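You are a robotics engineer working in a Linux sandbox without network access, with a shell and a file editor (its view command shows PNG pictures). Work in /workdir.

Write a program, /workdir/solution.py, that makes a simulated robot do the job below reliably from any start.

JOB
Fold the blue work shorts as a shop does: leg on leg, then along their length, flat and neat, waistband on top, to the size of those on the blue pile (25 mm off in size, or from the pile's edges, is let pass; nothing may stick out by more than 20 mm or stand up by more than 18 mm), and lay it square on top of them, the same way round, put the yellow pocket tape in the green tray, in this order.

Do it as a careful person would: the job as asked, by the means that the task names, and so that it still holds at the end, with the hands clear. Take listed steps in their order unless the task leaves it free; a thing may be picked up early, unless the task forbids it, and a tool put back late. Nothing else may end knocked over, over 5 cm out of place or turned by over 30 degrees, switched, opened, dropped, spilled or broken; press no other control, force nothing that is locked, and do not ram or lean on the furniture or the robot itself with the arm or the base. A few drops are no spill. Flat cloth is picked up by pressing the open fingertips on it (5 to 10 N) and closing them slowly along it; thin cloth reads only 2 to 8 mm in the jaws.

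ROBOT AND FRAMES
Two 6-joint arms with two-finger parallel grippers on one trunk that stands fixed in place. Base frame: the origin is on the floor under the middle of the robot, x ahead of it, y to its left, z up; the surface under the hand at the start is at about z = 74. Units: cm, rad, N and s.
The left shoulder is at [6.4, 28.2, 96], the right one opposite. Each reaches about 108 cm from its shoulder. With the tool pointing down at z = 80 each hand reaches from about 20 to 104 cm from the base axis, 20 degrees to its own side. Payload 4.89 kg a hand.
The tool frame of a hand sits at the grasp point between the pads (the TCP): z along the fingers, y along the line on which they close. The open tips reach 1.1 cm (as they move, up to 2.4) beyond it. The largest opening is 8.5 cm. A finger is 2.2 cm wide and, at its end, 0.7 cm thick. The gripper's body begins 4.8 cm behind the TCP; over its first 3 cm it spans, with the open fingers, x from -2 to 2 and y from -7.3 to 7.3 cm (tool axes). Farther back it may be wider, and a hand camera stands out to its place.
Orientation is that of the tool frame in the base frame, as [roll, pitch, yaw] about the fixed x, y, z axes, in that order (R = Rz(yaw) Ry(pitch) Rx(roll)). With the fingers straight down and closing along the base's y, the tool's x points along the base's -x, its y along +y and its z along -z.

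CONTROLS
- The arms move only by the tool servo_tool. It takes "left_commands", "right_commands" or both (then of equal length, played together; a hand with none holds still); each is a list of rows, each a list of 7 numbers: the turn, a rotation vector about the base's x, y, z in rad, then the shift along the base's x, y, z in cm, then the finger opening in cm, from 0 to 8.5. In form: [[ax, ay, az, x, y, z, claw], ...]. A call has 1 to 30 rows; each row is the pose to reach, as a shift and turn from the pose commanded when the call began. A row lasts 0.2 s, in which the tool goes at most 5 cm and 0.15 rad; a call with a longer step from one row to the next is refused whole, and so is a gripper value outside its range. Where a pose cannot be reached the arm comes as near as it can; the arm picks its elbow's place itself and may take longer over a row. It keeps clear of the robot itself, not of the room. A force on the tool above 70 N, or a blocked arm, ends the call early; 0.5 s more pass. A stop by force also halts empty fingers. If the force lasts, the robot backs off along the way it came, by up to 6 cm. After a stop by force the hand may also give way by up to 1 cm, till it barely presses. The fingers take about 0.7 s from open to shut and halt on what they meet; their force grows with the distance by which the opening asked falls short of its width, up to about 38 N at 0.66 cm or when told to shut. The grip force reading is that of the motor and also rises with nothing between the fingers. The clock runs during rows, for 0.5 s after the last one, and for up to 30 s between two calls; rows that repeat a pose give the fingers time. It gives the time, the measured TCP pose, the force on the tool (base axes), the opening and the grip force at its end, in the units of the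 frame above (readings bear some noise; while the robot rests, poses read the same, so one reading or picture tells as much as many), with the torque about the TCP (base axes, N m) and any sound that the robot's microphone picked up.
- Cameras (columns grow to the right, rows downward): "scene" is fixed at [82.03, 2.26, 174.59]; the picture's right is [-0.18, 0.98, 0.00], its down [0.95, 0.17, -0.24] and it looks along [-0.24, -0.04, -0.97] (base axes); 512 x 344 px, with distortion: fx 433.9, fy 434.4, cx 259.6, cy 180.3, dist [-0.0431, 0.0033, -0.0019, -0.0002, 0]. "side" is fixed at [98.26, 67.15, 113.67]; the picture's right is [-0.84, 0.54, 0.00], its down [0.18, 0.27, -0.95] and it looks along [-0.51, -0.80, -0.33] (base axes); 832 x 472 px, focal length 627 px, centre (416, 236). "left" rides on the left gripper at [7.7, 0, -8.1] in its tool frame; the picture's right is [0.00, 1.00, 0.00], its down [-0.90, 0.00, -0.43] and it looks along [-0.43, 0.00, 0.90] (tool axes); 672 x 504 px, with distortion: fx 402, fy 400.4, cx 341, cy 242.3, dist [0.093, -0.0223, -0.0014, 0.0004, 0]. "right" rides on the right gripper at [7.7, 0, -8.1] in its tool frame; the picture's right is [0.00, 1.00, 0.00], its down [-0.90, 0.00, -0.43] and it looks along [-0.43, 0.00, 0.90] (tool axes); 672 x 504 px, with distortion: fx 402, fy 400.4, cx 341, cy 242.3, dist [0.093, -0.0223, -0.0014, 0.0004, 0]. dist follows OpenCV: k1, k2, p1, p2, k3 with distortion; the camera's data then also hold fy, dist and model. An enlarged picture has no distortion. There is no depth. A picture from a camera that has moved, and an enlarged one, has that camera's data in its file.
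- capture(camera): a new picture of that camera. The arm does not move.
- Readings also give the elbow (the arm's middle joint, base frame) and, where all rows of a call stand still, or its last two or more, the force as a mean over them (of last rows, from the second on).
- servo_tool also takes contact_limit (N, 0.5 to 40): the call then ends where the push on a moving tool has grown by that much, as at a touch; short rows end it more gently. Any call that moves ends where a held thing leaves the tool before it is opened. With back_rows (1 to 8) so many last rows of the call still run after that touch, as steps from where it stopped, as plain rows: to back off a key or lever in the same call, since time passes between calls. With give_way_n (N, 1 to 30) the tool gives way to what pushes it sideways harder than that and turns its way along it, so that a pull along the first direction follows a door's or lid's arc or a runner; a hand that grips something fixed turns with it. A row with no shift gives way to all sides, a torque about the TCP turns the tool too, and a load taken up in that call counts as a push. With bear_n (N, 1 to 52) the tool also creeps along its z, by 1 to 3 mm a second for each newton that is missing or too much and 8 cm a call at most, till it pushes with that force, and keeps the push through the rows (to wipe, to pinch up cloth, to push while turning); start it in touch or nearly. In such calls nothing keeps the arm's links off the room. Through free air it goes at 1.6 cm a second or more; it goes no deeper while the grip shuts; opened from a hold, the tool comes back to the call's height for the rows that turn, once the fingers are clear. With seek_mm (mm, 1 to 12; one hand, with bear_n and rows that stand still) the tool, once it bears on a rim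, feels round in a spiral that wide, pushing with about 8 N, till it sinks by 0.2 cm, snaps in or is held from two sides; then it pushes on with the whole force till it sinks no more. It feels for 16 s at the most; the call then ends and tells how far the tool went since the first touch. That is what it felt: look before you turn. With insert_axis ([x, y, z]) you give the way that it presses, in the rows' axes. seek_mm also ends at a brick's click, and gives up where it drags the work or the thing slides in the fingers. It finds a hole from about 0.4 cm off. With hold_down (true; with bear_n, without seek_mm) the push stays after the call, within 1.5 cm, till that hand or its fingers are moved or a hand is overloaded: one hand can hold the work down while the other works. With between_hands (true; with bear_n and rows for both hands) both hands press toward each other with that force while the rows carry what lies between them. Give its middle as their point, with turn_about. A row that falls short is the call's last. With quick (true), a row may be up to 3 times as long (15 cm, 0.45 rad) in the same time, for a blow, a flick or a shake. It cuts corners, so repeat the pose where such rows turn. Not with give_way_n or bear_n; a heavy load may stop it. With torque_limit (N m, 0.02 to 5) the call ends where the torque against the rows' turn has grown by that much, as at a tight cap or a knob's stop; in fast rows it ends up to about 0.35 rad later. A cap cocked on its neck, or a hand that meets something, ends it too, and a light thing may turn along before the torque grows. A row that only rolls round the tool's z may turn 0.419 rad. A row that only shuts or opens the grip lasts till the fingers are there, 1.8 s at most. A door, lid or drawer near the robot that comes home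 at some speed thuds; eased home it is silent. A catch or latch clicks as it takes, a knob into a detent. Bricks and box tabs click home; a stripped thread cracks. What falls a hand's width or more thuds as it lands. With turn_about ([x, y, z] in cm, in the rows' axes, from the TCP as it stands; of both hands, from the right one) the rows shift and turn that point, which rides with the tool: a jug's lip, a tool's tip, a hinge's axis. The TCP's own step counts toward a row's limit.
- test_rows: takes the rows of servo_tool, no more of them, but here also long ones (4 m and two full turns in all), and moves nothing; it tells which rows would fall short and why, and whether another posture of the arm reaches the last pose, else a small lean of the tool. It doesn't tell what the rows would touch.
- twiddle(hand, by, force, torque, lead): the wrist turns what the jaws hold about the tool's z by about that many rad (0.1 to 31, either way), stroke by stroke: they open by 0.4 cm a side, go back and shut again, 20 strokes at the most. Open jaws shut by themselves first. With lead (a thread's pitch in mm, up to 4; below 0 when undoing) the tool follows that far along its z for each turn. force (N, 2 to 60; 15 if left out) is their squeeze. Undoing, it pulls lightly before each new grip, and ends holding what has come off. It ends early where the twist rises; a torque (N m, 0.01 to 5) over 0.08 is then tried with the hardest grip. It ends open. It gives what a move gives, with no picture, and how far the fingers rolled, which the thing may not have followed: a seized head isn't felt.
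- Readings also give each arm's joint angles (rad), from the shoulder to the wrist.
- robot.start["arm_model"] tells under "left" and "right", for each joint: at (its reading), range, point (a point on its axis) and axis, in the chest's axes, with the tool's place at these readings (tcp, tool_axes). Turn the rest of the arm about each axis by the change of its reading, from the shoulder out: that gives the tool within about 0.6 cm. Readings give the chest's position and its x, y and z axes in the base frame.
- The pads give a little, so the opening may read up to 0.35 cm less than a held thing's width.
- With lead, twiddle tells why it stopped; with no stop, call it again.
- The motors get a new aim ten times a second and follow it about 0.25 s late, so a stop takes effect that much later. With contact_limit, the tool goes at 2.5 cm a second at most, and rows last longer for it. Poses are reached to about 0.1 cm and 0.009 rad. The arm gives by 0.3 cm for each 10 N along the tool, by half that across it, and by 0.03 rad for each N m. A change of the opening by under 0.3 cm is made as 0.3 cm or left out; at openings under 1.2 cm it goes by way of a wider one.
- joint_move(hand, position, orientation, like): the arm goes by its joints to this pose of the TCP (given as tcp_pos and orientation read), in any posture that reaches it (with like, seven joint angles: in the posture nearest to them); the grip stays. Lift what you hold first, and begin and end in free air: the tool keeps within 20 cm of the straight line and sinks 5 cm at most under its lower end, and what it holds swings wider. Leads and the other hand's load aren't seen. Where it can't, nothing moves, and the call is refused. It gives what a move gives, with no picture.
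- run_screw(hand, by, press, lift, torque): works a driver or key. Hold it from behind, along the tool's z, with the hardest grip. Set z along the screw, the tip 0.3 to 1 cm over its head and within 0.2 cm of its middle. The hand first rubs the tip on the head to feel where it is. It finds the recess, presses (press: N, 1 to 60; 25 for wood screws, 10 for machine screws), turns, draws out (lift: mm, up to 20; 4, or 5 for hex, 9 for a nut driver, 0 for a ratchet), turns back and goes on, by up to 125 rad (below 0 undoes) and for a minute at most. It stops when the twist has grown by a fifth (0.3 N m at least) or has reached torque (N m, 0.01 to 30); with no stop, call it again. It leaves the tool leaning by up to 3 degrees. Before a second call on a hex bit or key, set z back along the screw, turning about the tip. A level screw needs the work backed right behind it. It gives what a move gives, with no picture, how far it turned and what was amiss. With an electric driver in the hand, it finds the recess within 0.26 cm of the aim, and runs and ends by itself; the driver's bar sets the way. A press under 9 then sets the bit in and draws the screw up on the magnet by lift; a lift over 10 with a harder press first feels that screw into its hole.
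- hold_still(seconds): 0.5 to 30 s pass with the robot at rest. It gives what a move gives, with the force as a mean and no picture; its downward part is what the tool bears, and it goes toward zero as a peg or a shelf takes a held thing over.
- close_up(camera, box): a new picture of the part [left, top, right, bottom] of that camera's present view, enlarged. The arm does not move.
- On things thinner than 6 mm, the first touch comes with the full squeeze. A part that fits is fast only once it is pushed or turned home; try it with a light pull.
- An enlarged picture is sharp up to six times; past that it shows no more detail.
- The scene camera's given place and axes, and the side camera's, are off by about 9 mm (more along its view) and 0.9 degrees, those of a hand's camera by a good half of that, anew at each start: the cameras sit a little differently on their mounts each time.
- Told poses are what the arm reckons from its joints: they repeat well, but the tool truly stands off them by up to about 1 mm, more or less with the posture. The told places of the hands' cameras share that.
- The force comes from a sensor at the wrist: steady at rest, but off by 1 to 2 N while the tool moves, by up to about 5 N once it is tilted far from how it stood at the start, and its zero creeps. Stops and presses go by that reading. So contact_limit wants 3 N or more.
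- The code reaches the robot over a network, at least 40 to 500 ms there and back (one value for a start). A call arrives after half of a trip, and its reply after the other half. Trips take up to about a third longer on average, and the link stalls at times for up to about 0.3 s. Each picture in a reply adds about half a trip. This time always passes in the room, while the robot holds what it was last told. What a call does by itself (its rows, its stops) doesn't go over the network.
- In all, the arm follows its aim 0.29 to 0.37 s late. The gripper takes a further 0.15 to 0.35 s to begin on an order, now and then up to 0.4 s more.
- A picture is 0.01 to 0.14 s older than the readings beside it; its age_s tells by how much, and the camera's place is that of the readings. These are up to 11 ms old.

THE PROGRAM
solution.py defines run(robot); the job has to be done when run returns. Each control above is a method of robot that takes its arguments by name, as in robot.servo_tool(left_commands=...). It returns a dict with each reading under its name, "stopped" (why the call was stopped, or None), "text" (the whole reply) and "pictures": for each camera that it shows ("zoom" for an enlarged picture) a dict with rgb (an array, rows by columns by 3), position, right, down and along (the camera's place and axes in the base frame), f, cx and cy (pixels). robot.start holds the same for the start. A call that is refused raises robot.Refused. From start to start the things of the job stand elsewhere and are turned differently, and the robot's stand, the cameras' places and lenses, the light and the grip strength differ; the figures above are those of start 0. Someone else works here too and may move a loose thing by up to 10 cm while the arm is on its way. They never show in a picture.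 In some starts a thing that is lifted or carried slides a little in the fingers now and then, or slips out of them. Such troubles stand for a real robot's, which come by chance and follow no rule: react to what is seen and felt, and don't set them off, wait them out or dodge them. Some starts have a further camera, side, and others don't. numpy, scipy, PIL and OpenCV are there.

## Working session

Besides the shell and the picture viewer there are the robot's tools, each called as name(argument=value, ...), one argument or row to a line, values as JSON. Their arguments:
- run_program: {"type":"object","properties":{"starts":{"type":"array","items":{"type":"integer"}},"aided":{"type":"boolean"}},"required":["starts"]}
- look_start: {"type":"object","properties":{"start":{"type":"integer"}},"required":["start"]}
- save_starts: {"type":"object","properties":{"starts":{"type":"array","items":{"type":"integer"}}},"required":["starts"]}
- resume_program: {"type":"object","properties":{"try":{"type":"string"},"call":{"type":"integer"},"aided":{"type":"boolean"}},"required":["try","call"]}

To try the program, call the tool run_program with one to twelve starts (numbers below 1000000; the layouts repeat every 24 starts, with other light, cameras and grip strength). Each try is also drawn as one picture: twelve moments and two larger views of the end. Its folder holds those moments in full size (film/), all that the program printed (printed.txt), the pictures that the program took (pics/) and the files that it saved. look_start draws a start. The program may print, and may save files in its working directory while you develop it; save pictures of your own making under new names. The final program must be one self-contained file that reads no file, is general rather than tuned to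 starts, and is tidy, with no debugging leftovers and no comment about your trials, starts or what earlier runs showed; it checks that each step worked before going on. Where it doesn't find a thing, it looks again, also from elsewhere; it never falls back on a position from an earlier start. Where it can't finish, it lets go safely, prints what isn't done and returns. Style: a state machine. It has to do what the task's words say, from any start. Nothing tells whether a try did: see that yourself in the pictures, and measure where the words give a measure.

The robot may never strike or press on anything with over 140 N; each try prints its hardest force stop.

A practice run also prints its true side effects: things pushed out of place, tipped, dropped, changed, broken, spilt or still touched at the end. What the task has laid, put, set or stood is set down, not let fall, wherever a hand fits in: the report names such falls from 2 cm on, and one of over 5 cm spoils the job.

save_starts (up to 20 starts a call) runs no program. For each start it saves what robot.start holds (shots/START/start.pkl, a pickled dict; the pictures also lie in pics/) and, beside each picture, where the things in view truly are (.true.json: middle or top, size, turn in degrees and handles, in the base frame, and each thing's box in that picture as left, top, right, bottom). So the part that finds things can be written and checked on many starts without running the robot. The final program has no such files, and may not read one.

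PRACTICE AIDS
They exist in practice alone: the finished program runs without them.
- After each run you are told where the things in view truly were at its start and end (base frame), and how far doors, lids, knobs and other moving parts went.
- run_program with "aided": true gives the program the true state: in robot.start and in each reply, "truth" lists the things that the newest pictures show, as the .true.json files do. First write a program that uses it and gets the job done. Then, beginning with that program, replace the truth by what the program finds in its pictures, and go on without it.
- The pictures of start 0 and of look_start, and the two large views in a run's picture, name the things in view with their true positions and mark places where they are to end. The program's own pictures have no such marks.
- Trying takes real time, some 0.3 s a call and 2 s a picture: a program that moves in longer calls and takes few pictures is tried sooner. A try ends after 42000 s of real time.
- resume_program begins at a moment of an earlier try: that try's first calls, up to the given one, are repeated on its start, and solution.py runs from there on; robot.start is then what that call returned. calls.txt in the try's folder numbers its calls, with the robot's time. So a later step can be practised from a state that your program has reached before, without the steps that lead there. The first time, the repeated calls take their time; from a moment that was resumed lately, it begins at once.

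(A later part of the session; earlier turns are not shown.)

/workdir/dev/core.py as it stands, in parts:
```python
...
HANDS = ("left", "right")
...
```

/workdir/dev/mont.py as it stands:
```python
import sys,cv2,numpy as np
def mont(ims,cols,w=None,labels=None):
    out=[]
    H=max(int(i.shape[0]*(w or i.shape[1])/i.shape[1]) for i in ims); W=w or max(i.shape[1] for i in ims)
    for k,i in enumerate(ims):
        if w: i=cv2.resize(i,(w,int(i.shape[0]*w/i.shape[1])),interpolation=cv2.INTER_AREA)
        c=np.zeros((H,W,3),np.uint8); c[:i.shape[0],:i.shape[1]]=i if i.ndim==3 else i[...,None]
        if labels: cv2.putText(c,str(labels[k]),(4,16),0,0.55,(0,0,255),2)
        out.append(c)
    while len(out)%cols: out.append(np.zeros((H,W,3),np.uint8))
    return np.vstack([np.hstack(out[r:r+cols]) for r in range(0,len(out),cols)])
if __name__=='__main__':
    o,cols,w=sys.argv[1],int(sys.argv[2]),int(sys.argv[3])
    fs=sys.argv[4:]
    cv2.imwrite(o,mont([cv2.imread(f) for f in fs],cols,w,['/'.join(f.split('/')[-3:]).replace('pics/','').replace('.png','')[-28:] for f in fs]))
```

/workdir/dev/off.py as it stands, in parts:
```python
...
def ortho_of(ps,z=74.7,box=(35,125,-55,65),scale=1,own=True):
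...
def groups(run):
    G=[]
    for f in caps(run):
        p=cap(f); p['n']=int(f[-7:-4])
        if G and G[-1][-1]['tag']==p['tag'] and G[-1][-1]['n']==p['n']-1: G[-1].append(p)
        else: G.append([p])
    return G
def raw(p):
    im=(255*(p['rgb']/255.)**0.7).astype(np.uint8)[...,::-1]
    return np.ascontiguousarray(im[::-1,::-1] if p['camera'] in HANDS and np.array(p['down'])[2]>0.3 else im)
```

View /workdir/runs/007_start3/film.png

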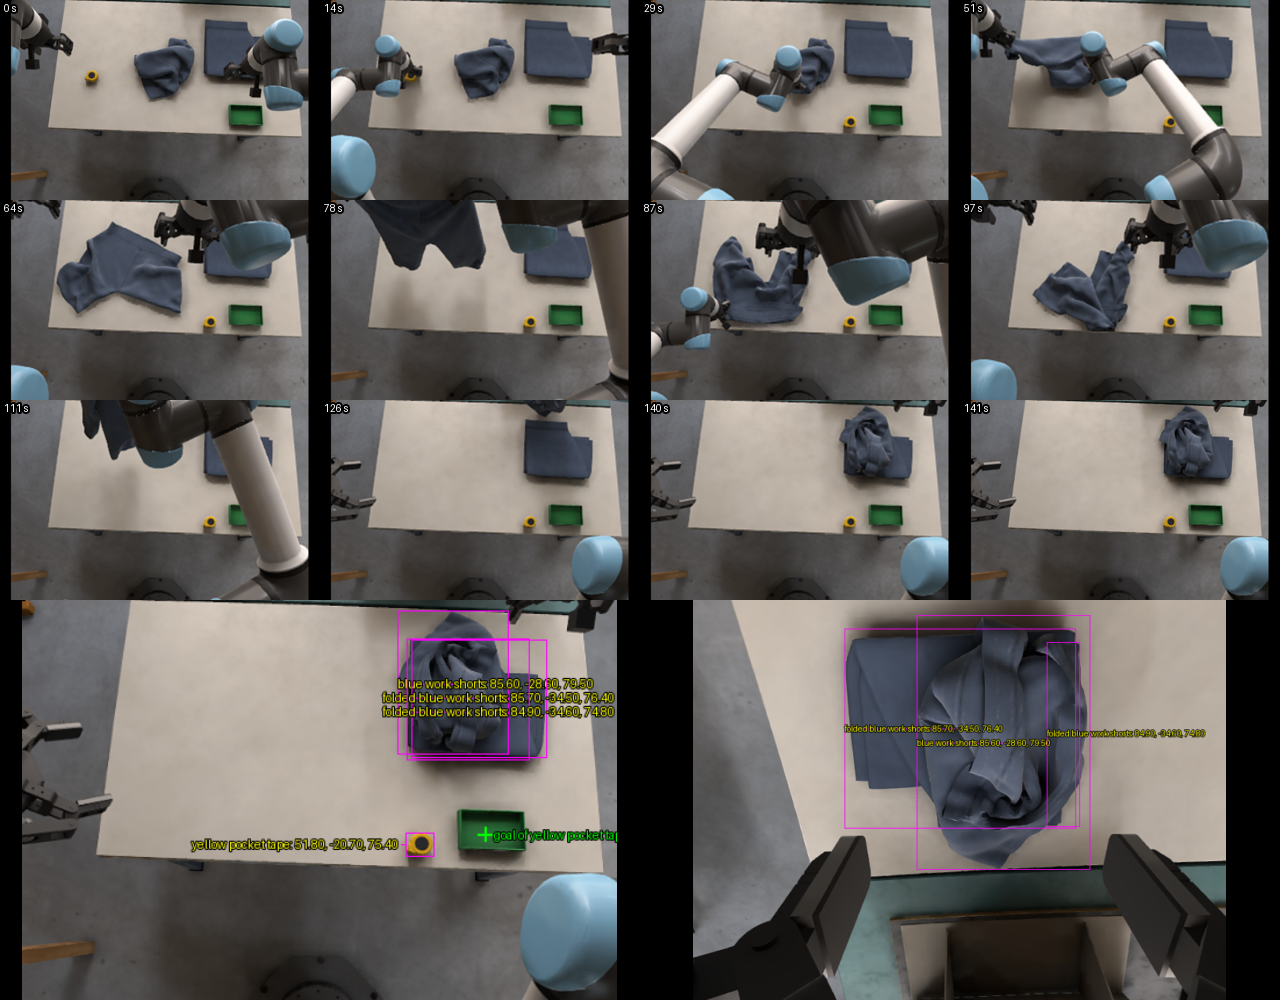

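```bash
cd /workdir && cat dev/off.py dev/mock.py dev/t2.py; ls start0/pics; cat start0/pics/000_scene.json | head -50
```

```text
import sys,pickle,glob,re; sys.path.insert(0,'/workdir/dev')
from core import *
from mont import mont
np.set_printoptions(precision=1,suppress=True,linewidth=220)
S0=pickle.load(open('/workdir/shots/3/start.pkl','rb'))
ARM={h:Arm(S0,h) for h in HANDS}
def cap(f):
    p=pickle.load(open(f,'rb')); p['rgb']=cv2.imdecode(p['rgb'],1); s=p['state']
    p['hidden']=robot_mask(p,p['camera'],{h:(ARM[h],np.array(s[h+'_tcp_pos']),Rotation.from_euler('xyz',s[h+'_orientation']).as_matrix(),s[h+'_opening']) for h in HANDS})
    return p
def caps(run): return sorted(glob.glob(f'/workdir/runs/{run}/**/cap*.pkl',recursive=True))
def show(img):
    "grid image -> robot's view (x up, y left), BGR"
    if img.ndim==2: img=np.dstack([img.astype(np.uint8)*255]*3)
    return np.ascontiguousarray(img.transpose(1,0,2)[::-1,::-1,::-1])
def poly(img,pts,col,closed=True,w=1): cv2.polylines(img,[Grid.cells(pts).reshape(-1,1,2)],closed,col,w)
def dot(img,p,col,r=4): cv2.circle(img,tuple(int(v) for v in Grid.cells(np.asarray(p)[:2])),r,col,-1)
def ortho_of(ps,z=74.7,box=(35,125,-55,65),scale=1,own=True):
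    img=np.zeros(Grid.SHAPE+(3,),np.uint8)
    for p in ps:
        v=TopView(p,z); img[v.seen]=v.rgb[v.seen]
    img=(255*(img/255.)**0.7).astype(np.uint8)
    if own:
        for t in ps[-1]['truth'] or []:
            if 'own_corners' in t:
                for k,c in enumerate(t['own_corners']+[t['neck']]): dot(img,c,[(255,0,0),(255,0,0),(0,255,0),(0,255,0),(255,255,0)][k],3)
    (c0,r0),(c1,r1)=Grid.cells((box[0],box[2])),Grid.cells((box[1],box[3]))
    return show(img[r0:r1,c0:c1])
def groups(run):
    G=[]
    for f in caps(run):
        p=cap(f); p['n']=int(f[-7:-4])
        if G and G[-1][-1]['tag']==p['tag'] and G[-1][-1]['n']==p['n']-1: G[-1].append(p)
        else: G.append([p])
    return G
def raw(p):
    im=(255*(p['rgb']/255.)**0.7).astype(np.uint8)[...,::-1]
    return np.ascontiguousarray(im[::-1,::-1] if p['camera'] in HANDS and np.array(p['down'])[2]>0.3 else im)
"""kinematic robot + crude one-layer cloth, to catch bugs offline"""
import sys,os,pickle,json,importlib.util,copy
sys.path.insert(0,'/workdir/dev')
import numpy as np, cv2
from scipy.spatial import Delaunay
from scipy.spatial.transform import Rotation
import core as C
from t2 import truth as shot_truth
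HALF=[(0,18.8),(4,19),(27,27.2),(46.5,30),(52,6),(29,0)]
PILES={0:(84.8,-33.2,6.5),1:(87.7,-42.8,-9.5),2:(94.4,-22.3,16.4),4:(86,-24,0),14:(92,-23,-10),16:(86,-39,5),18:(85,-24,-5),20:(90,-25,5)}
class Refused(Exception): pass
class Cloth:
    def __init__(s,centre,rng):
        poly=np.array(HALF+[(a,-b) for a,b in HALF[-2::-1]],np.float32)
        rim=C.along_outline(poly,3.6); g=np.array([(a,b) for a in np.arange(3,54,3.5) for b in np.arange(-31.5,32,3.5) if cv2.pointPolygonTest(poly,(float(a),float(b)),True)>2])
        s.uv=np.vstack([rim,g]); T=Delaunay(s.uv).simplices
        s.T=np.array([t for t in T if cv2.pointPolygonTest(poly,tuple(map(float,s.uv[t].mean(0))),True)>0.2])
        E=np.unique(np.sort(np.vstack([s.T[:,[0,1]],s.T[:,[1,2]],s.T[:,[0,2]]]),1),axis=0); s.E=E
        n=len(s.uv); s.L=np.linalg.norm(s.uv[E[:,0]]-s.uv[E[:,1]],axis=1)
        from scipy.sparse import coo_matrix, csgraph
        d=np.linalg.norm(s.uv[:,None]-s.uv,axis=2); mid=(s.uv[:,None]+s.uv)/2
        ok=(d<11)&~((mid[...,0]>29)&(s.uv[:,None,1]*s.uv[None,:,1]<0)); s.geo=csgraph.shortest_path(np.where(ok,d,0))
        s.B=np.argwhere(np.triu(ok&(d>5.5)&(d<7.6))); s.LB=d[s.B[:,0],s.B[:,1]]
        mk=lambda E:coo_matrix((np.r_[np.ones(len(E)),-np.ones(len(E))],(np.r_[E[:,0],E[:,1]],np.r_[np.arange(len(E)),np.arange(len(E))])),(n,len(E))).tocsr()
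        s.M=mk(E); s.MB=mk(s.B); s.MT=s.M.T.tocsr(); s.MBT=s.MB.T.tocsr()
        s.own=[np.argmin(np.linalg.norm(s.uv-p,axis=1)) for p in ((46.5,30),(46.5,-30),(0,-18.8),(0,18.8),(0,0))]
        x=s.uv.copy(); z=np.zeros(n)
        for nrm,off in (((0.35,-0.94),16),((-0.9,-0.43),-16),((0.1,1.0),21),((1,-0.2),44)):
            nrm=C.unit(nrm); dd=x@nrm-off; x=x-2*np.maximum(dd,0)[:,None]*nrm
        x=(x-(x.min(0)+x.max(0))/2)@C.turn(C.UP,180+rng.uniform(-30,30))[:2,:2].T+centre
        s.x=np.c_[x,np.full(n,74.3)]; s.v=np.zeros((n,3)); s.pins={}; s.awake=0
    def step(s,floor,pins,dt=0.0125):
        s.v[:,2]-=981*dt; s.v*=0.985; p=s.x+s.v*dt; fl=floor(s.x); touch=(p[:,2]<fl)&(s.x[:,2]>fl-4)
        p[touch,:2]=s.x[touch,:2]
        for it in range(8):
            d=s.MT@p; l=np.sqrt((d*d).sum(1))+1e-9; p-=s.M@(d*(0.27*(l-s.L)/l)[:,None])
            if it%4==0: d=s.MBT@p; l=np.sqrt((d*d).sum(1))+1e-9; p-=s.MB@(d*(0.006*(l-s.LB)/l)[:,None])
            for i,q in pins:
                p[i]=q; 
                if it%4==3:
                    d=p-q; l=np.sqrt((d*d).sum(1))+1e-9; p-=d*(np.maximum(l-s.geo[i],0)/l)[:,None]
            p[touch,2]=np.maximum(p[touch,2],fl[touch])
        d=p[touch,:2]-s.x[touch,:2]; l=np.linalg.norm(d,axis=1,keepdims=True)+1e-9; p[touch,:2]=s.x[touch,:2]+d*np.maximum(l-0.06,0)/l
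        s.v=(p-s.x)/dt; s.v[touch]*=0.3; s.x=p
class Mock:
    Refused=Refused
    def __init__(s,n,variant=None,slips=()):
        s.variant=variant; s.start=st=pickle.load(open(f'/workdir/shots/{n}/start.pkl','rb')); th=shot_truth(n); s.t=0; s.slips=list(slips); s.calls=0
        tr=th.get('green tray',{'centre':[42.1,-15.2],'yaw':-135}); s.tray=C.Frame(tr['centre'][:2],tr['yaw']+90)
        p=th.get('pile'); c=(*p['centre'][:2],p['yaw']+90) if p else PILES[n]; s.pile=C.Frame(C.Frame(c[:2],c[2]).place(-C.PILE_SIZE/2),c[2])
        s.tape=np.array(th['yellow pocket tape']['centre']); s.cloth=Cloth(np.array(th['blue work shorts']['centre'][:2]),np.random.default_rng(n))
        s.table=s.tray.place([(-8.5,24.5),(53,24.5),(53,-85.5),(-8.5,-85.5)])
        s.floor=np.where(C.Grid.fill(s.pile.place(C.PILE_OUTLINE)),77.5,np.where(C.Grid.fill(s.table),74.3,0.0))
        s.arm={h:C.Arm(st,h) for h in C.HANDS}; s.P={h:np.array(st[h+'_tcp_pos']) for h in C.HANDS}
        s.R={h:Rotation.from_euler('xyz',st[h+'_orientation']).as_matrix() for h in C.HANDS}; s.G={h:8.5 for h in C.HANDS}; s.held={}; s.cam=copy.deepcopy(st['pictures']); s.warn=[]
        st['truth']=s.truth(); s.film=[]
    def truth(s):
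        x=s.cloth.x; o=np.round(x[s.cloth.own],1).tolist()
        return [dict(name='blue work shorts',centre=[0,0,0],own_corners=o[:4],neck=o[4],top_z=round(x[:,2].max(),1),lies_open=0)]
    def reply(s,stopped=None):
        r=dict(time=s.t,stopped=stopped,text='',truth=s.truth(),pictures={})
        for h in C.HANDS:
            k=s.held.get(h); r.update({h+'_tcp_pos':s.P[h].tolist(),h+'_orientation':Rotation.from_matrix(s.R[h]).as_euler('xyz').tolist(),h+'_wrist_force':[0,0,0],h+'_finger_force':0,
               h+'_opening':s.G[h] if k is None else 4.8 if k=='tape' else 0.48*k[1]})
        return r
    def hold_still(s,seconds): s.t+=seconds+0.5; return s.reply()
    def servo_tool(s,quick=False,contact_limit=None,**kw):
        s.calls+=1; rows={h:np.array(kw[h+'_commands']) for h in C.HANDS if h+'_commands' in kw}; base={h:(s.P[h].copy(),s.R[h].copy()) for h in rows}; n=len(next(iter(rows.values()))); s.t+=1.1
        for r in rows.values():
            d=np.diff(np.vstack([np.zeros(7),r]),axis=0); k=3 if quick else 1
            if len(r)!=n or n>30 or np.linalg.norm(d[:,3:6],axis=1).max()>5*k or np.linalg.norm(d[:,:3],axis=1).max()>0.15*k+0.01 or r[:,6].min()<0 or r[:,6].max()>8.5 or np.isnan(r).any(): raise Refused(str(d))
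        for i in range(n):
            old={h:s.P[h]+1.8*s.R[h][:,2] for h in C.HANDS}; dt=0.2
            for h,r in rows.items():
                p=base[h][0]+r[i,3:6]; R=Rotation.from_rotvec(r[i,:3]).as_matrix()@base[h][1]
                if contact_limit: dt=max(dt,C.dist(p,s.P[h])/2.5)
                if not s.arm[h].reaches(p,R,0.0): s.warn.append(f'call {s.calls} row {i} {h} unreachable {p.round(0)}')
                low=min((p+R@q)[2] for q in ([0,7.3,-4.8],[0,-7.3,-4.8],[10,0,-8.1]))
                if low<75: s.warn.append(f'call {s.calls} row {i} {h} body low {low:.1f}')
                s.P[h],s.R[h],s.G[h]=p,R,r[i,6]; tip=p+1.8*R[:,2]
                if h in s.held and s.G[h]>(5.2 if s.held[h]=='tape' else 1.5):
                    if s.held[h]=='tape': s.tape[2]=75.4
                    del s.held[h]
                elif h not in s.held and s.G[h]<4.6 and C.dist(s.tape[:2],p[:2])<1.5 and p[2]<78: s.held[h]='tape'
                elif h not in s.held and s.G[h]<0.1:
                    d=np.linalg.norm(s.cloth.x-tip,axis=1); idx=[]
                    for j in np.argsort(d):
                        if d[j]<2.8 and all(s.cloth.geo[j,q]>9 for q in idx): idx.append(j)
                    if idx: s.held[h]=(idx,len(idx))
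                if s.held.get(h)=='tape': s.tape=p-[0,0,1.1]
            a,b=(s.arm[h].spheres(s.P[h],s.R[h]) for h in C.HANDS); gap=(np.linalg.norm(a[:,None,:3]-b[:,:3],axis=2)-a[:,None,3]-b[:,3]).min()
            if gap<0: s.warn.append(f'call {s.calls} row {i} gap {gap:.1f}')
            hc=[h for h in s.held if s.held[h]!='tape']; s.cloth.awake=6 if hc else s.cloth.awake-1; s.t+=dt
            if s.cloth.awake>0:
                for u in np.arange(1,17)/16:
                    s.cloth.step(lambda x:C.Grid.read(s.floor,x[:,:2]),[(j,old[h]+u*(s.P[h]+1.8*s.R[h][:,2]-old[h])) for h in hc for j in s.held[h][0]])
            if s.slips and s.t>s.slips[0] and s.held:
                s.slips.pop(0); h=list(s.held)[-1]
                if s.held.pop(h)=='tape': s.tape[2]=75.4
                for _ in range(80): s.cloth.step(lambda x:C.Grid.read(s.floor,x[:,:2]),[(j,s.P[k]) for k in s.held if s.held[k]!='tape' for j in s.held[k][0]])
                return s.reply('a held thing left the tool')
            if len(hc)==2:
                over=C.dist(s.P['left'],s.P['right'])-min(s.cloth.geo[a,b] for a in s.held['left'][0] for b in s.held['right'][0])
                if contact_limit and over>-1: return s.reply('the force on the tool changed by as much as was asked')
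                if over>2.5: s.warn.append(f'call {s.calls} row {i} overstretch {over:.1f}')
        return s.reply()
    def capture(s,camera):
        if camera not in s.cam: raise Refused('no such camera')
        s.calls+=1; s.t+=0.35; p=dict(s.cam[camera])
        if camera in C.HANDS:
            R=s.R[camera]; p.update(position=s.P[camera]+R@[7.7,0,-8.1],right=R@[0,1,0],down=R@C.unit([-.9,0,-.43]),along=R@C.unit([-.43,0,.9]))
        im=np.zeros_like(p['rgb'])+np.uint8([95,95,100])
        def fill(pts,col):
            px,d=C.project(p,pts)
            if d.min()>3 and np.abs(px).max()<1500: cv2.fillPoly(im,[np.int32(px*8)],col,shift=3)
        flat=lambda q,z:np.c_[q,np.full(len(q),z)]
        for a in np.arange(-8.5,53,6.15):
            for b in np.arange(-85.5,24,5.5): fill(flat(s.tray.place([(a,b),(a+6.15,b),(a+6.15,b+5.5),(a,b+5.5)]),74),(205,192,180))
        fill(flat(s.pile.place(C.along_outline(C.PILE_OUTLINE,3)),76.8),(70,76,92)); fill(flat(s.tray.place([(-4.2,-7),(4.2,-7),(4.2,7),(-4.2,7)]),76),(30,110,45))
        ring=np.array([C.direction(a) for a in range(0,360,30)]); fill(flat(s.tape[:2]+2.5*ring,s.tape[2]+1.2),(215,160,20)); fill(flat(s.tape[:2]+1.3*ring,s.tape[2]+1.2),(35,35,38))
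        for t in s.cloth.T[np.argsort(s.cloth.x[s.cloth.T,2].mean(1))]: fill(s.cloth.x[t],(70,76,92) if s.cloth.uv[t,0].mean()>3.2 else (62,68,82))
        p['rgb']=im; r=s.reply(); r['pictures']={camera:p}
        if camera in C.HANDS: s.film.append(im[::-1,::-1,::-1])
        return r
if __name__=='__main__':
    from mont import mont
    for n in map(int,sys.argv[1].split(',')):
        d=f'/tmp/mock/{n}'; os.makedirs(d,exist_ok=True); os.chdir(d); os.system('rm -f *')
        spec=importlib.util.spec_from_file_location('sol','/workdir/solution.py'); sol=importlib.util.module_from_spec(spec); spec.loader.exec_module(sol)
        m=Mock(n,tuple(sys.argv[2].split(',')) if len(sys.argv)>2 and sys.argv[2]!='-' else None,[float(x) for x in sys.argv[3].split(',')] if len(sys.argv)>3 else ()); sol.run(m)
        print('start',n,'t %.0f'%m.t,'warnings',len(m.warn),m.warn[::max(1,len(m.warn)//5)][:6])
        if m.film: cv2.imwrite('film.png',mont([np.ascontiguousarray(f) for f in m.film[4:]],5,340))
from off import *
import json,time
def truth(n):
    th={}
    for cam in ('scene','side','left','right'):
        try:
            for t in json.load(open(f'/workdir/shots/{n}/pics/000_{cam}.true.json'))['things']:
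                if t['name'].startswith('folded'):
                    if t['centre'][2]>76: th['pile']=t
                elif 'centre' in t: th[t['name']]=t
        except FileNotFoundError: pass
    return th
if __name__=='__main__':
  ims=[]
  for n in (0,1,2,5,6,7,8,9,11,17,22,23):
    P=[cap(f) for f in caps(f'006_start{n}')]; P=[p for p in P if p['camera']!='scene']
    th=truth(n)
    for p in P:
        for t in p['truth'] or []:
            if 'centre' in t and not t['name'].startswith('folded'): th.setdefault(t['name'],t)
    t0=time.time(); V=[TopView(p) for p in P]; T=Table(V)
    tp=[find_tape(p,T) for p in P]; tr=[find_tray(p,T) for p in P]
    print(n,'t %.1f'%(time.time()-t0),'yaw %.1f'%T.yaw,'near %.1f'%((T.middle-T.half[0]*T.inward)@T.inward),'half',T.half,'left %.1f'%(T.middle@T.across+T.half[1]),
      '| tape err',[ (r[0]-th['yellow pocket tape']['centre'][:2], round(wrap(r[1]-th['yellow pocket tape']['yaw']))) for r in tp if r] if 'yellow pocket tape' in th else tp,
      '| tray',[(r[0]-th['green tray']['centre'][:2],round(r[1])) for r in tr if r] if 'green tray' in th else '?')
    V=[TopView(p,76,T.mask) for p in P]
    c,seen=fuse(V,'cloth'); img=np.zeros(Grid.SHAPE+(3,),np.uint8)
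    for v in V: img[v.seen]=v.rgb[v.seen]
    img=np.ascontiguousarray(img); poly(img,Grid.outline(T.mask),(255,0,0))
    for b in Grid.blobs(Grid.morph(c&(T.clearance(Grid.XY)>-1),cv2.MORPH_OPEN,0.5),50): poly(img,Grid.outline(b),(0,255,0))
    ims.append(show(img))
  cv2.imwrite('/workdir/dev/m1.png',mont(ims,4,470))
000_left.json
000_left.png
000_right.json
000_right.png
000_scene.json
000_scene.png
000_side.json
000_side.png
{"position": [82.03, 2.26, 174.59], "right": [-0.1796, 0.9837, 0.0], "down": [0.9547, 0.1742, -0.2413], "along": [-0.2374, -0.0433, -0.9704], "f": 433.9, "cx": 259.6, "cy": 180.3, "fy": 434.4, "dist": [-0.0431, 0.0033, -0.0019, -0.0002, 0], "model": "radial", "age_s": 0.119}
```

```bash
cd /workdir/dev && cat > v1.py <<'EOF'
from off import *
ims=[]
for run in ('007_start3','007_start15','007_start19'):
    for g in groups(run):
        if g[0]['tag'] in ('stretchW','lay3'):
            for p in g:
                if p['camera']!='scene': ims.append(raw(p))
print(len(ims))
cv2.imwrite('m1.png',mont(ims,3,620))
EOF
python3 v1.py; cat mont.py
```

```text
9
import sys,cv2,numpy as np
def mont(ims,cols,w=None,labels=None):
    out=[]
    H=max(int(i.shape[0]*(w or i.shape[1])/i.shape[1]) for i in ims); W=w or max(i.shape[1] for i in ims)
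    for k,i in enumerate(ims):
        if w: i=cv2.resize(i,(w,int(i.shape[0]*w/i.shape[1])),interpolation=cv2.INTER_AREA)
        c=np.zeros((H,W,3),np.uint8); c[:i.shape[0],:i.shape[1]]=i if i.ndim==3 else i[...,None]
        if labels: cv2.putText(c,str(labels[k]),(4,16),0,0.55,(0,0,255),2)
        out.append(c)
    while len(out)%cols: out.append(np.zeros((H,W,3),np.uint8))
    return np.vstack([np.hstack(out[r:r+cols]) for r in range(0,len(out),cols)])
if __name__=='__main__':
    o,cols,w=sys.argv[1],int(sys.argv[2]),int(sys.argv[3])
    fs=sys.argv[4:]
    cv2.imwrite(o,mont([cv2.imread(f) for f in fs],cols,w,['/'.join(f.split('/')[-3:]).replace('pics/','').replace('.png','')[-28:] for f in fs]))
```

View /workdir/dev/m1.png

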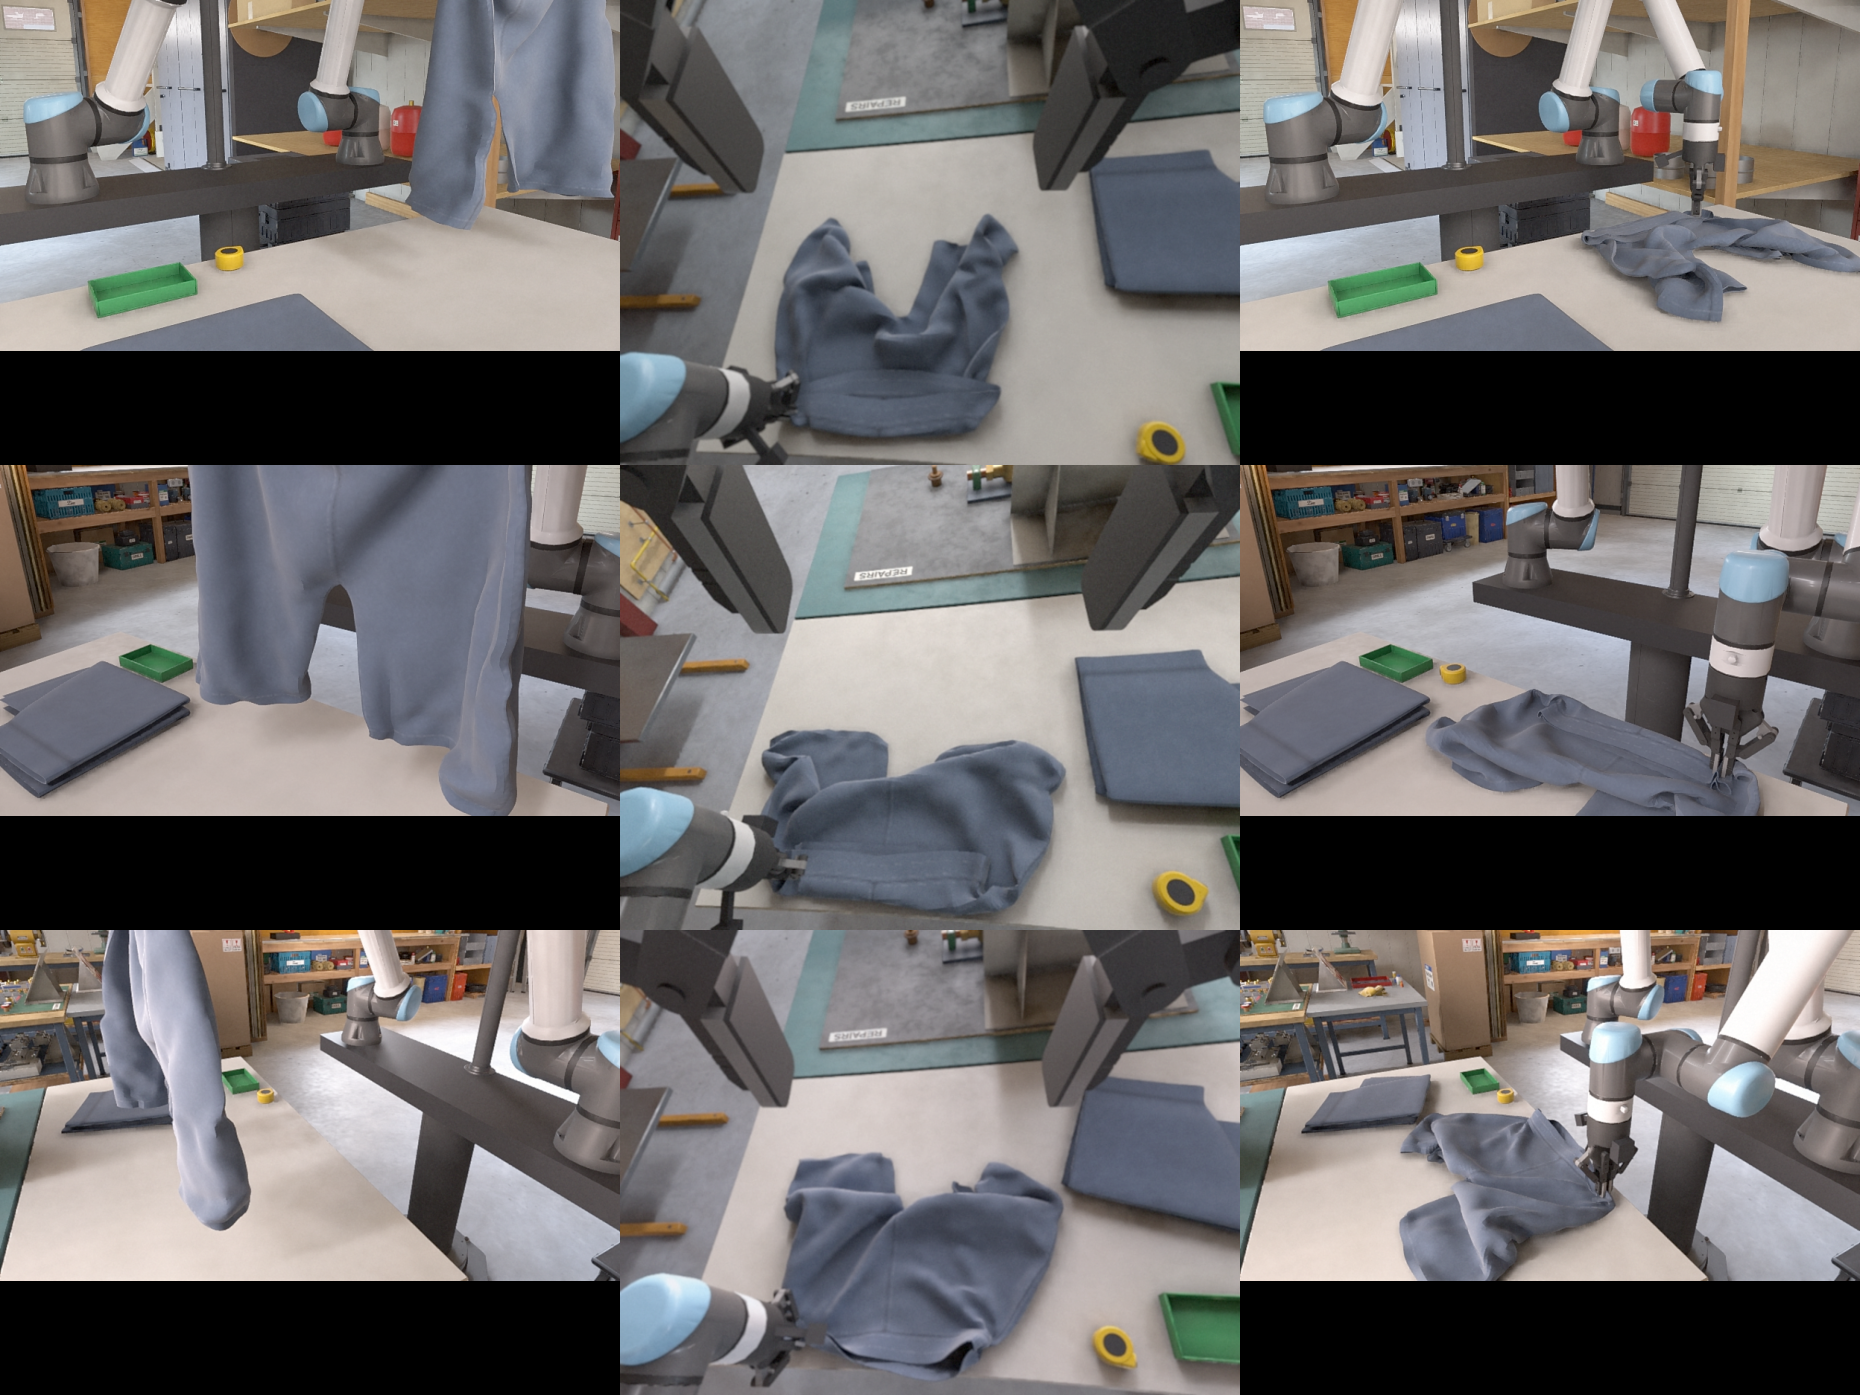

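```bash
cd /workdir/dev && cat > v1.py <<'EOF'
from off import *
ims=[];lab=[]
for run in ('007_start3','007_start15','007_start13','007_start19'):
    seen=set()
    for g in groups(run):
        t=g[0]['tag']
        if t in ('heap','tail','lay2') and t not in seen:
            seen.add(t)
            ps=[p for p in g if p['camera'] in HANDS]
            if t=='heap': ps=ps[:1]
            ims.append(cv2.resize(ortho_of(ps,box=(45,110,-25,60)),None,fx=1.8,fy=1.8,interpolation=cv2.INTER_CUBIC)); lab.append(run[4:]+t)
cv2.imwrite('m1.png',mont(ims,3,None,lab))
EOF
python3 v1.py
```

```text
(no output)
```

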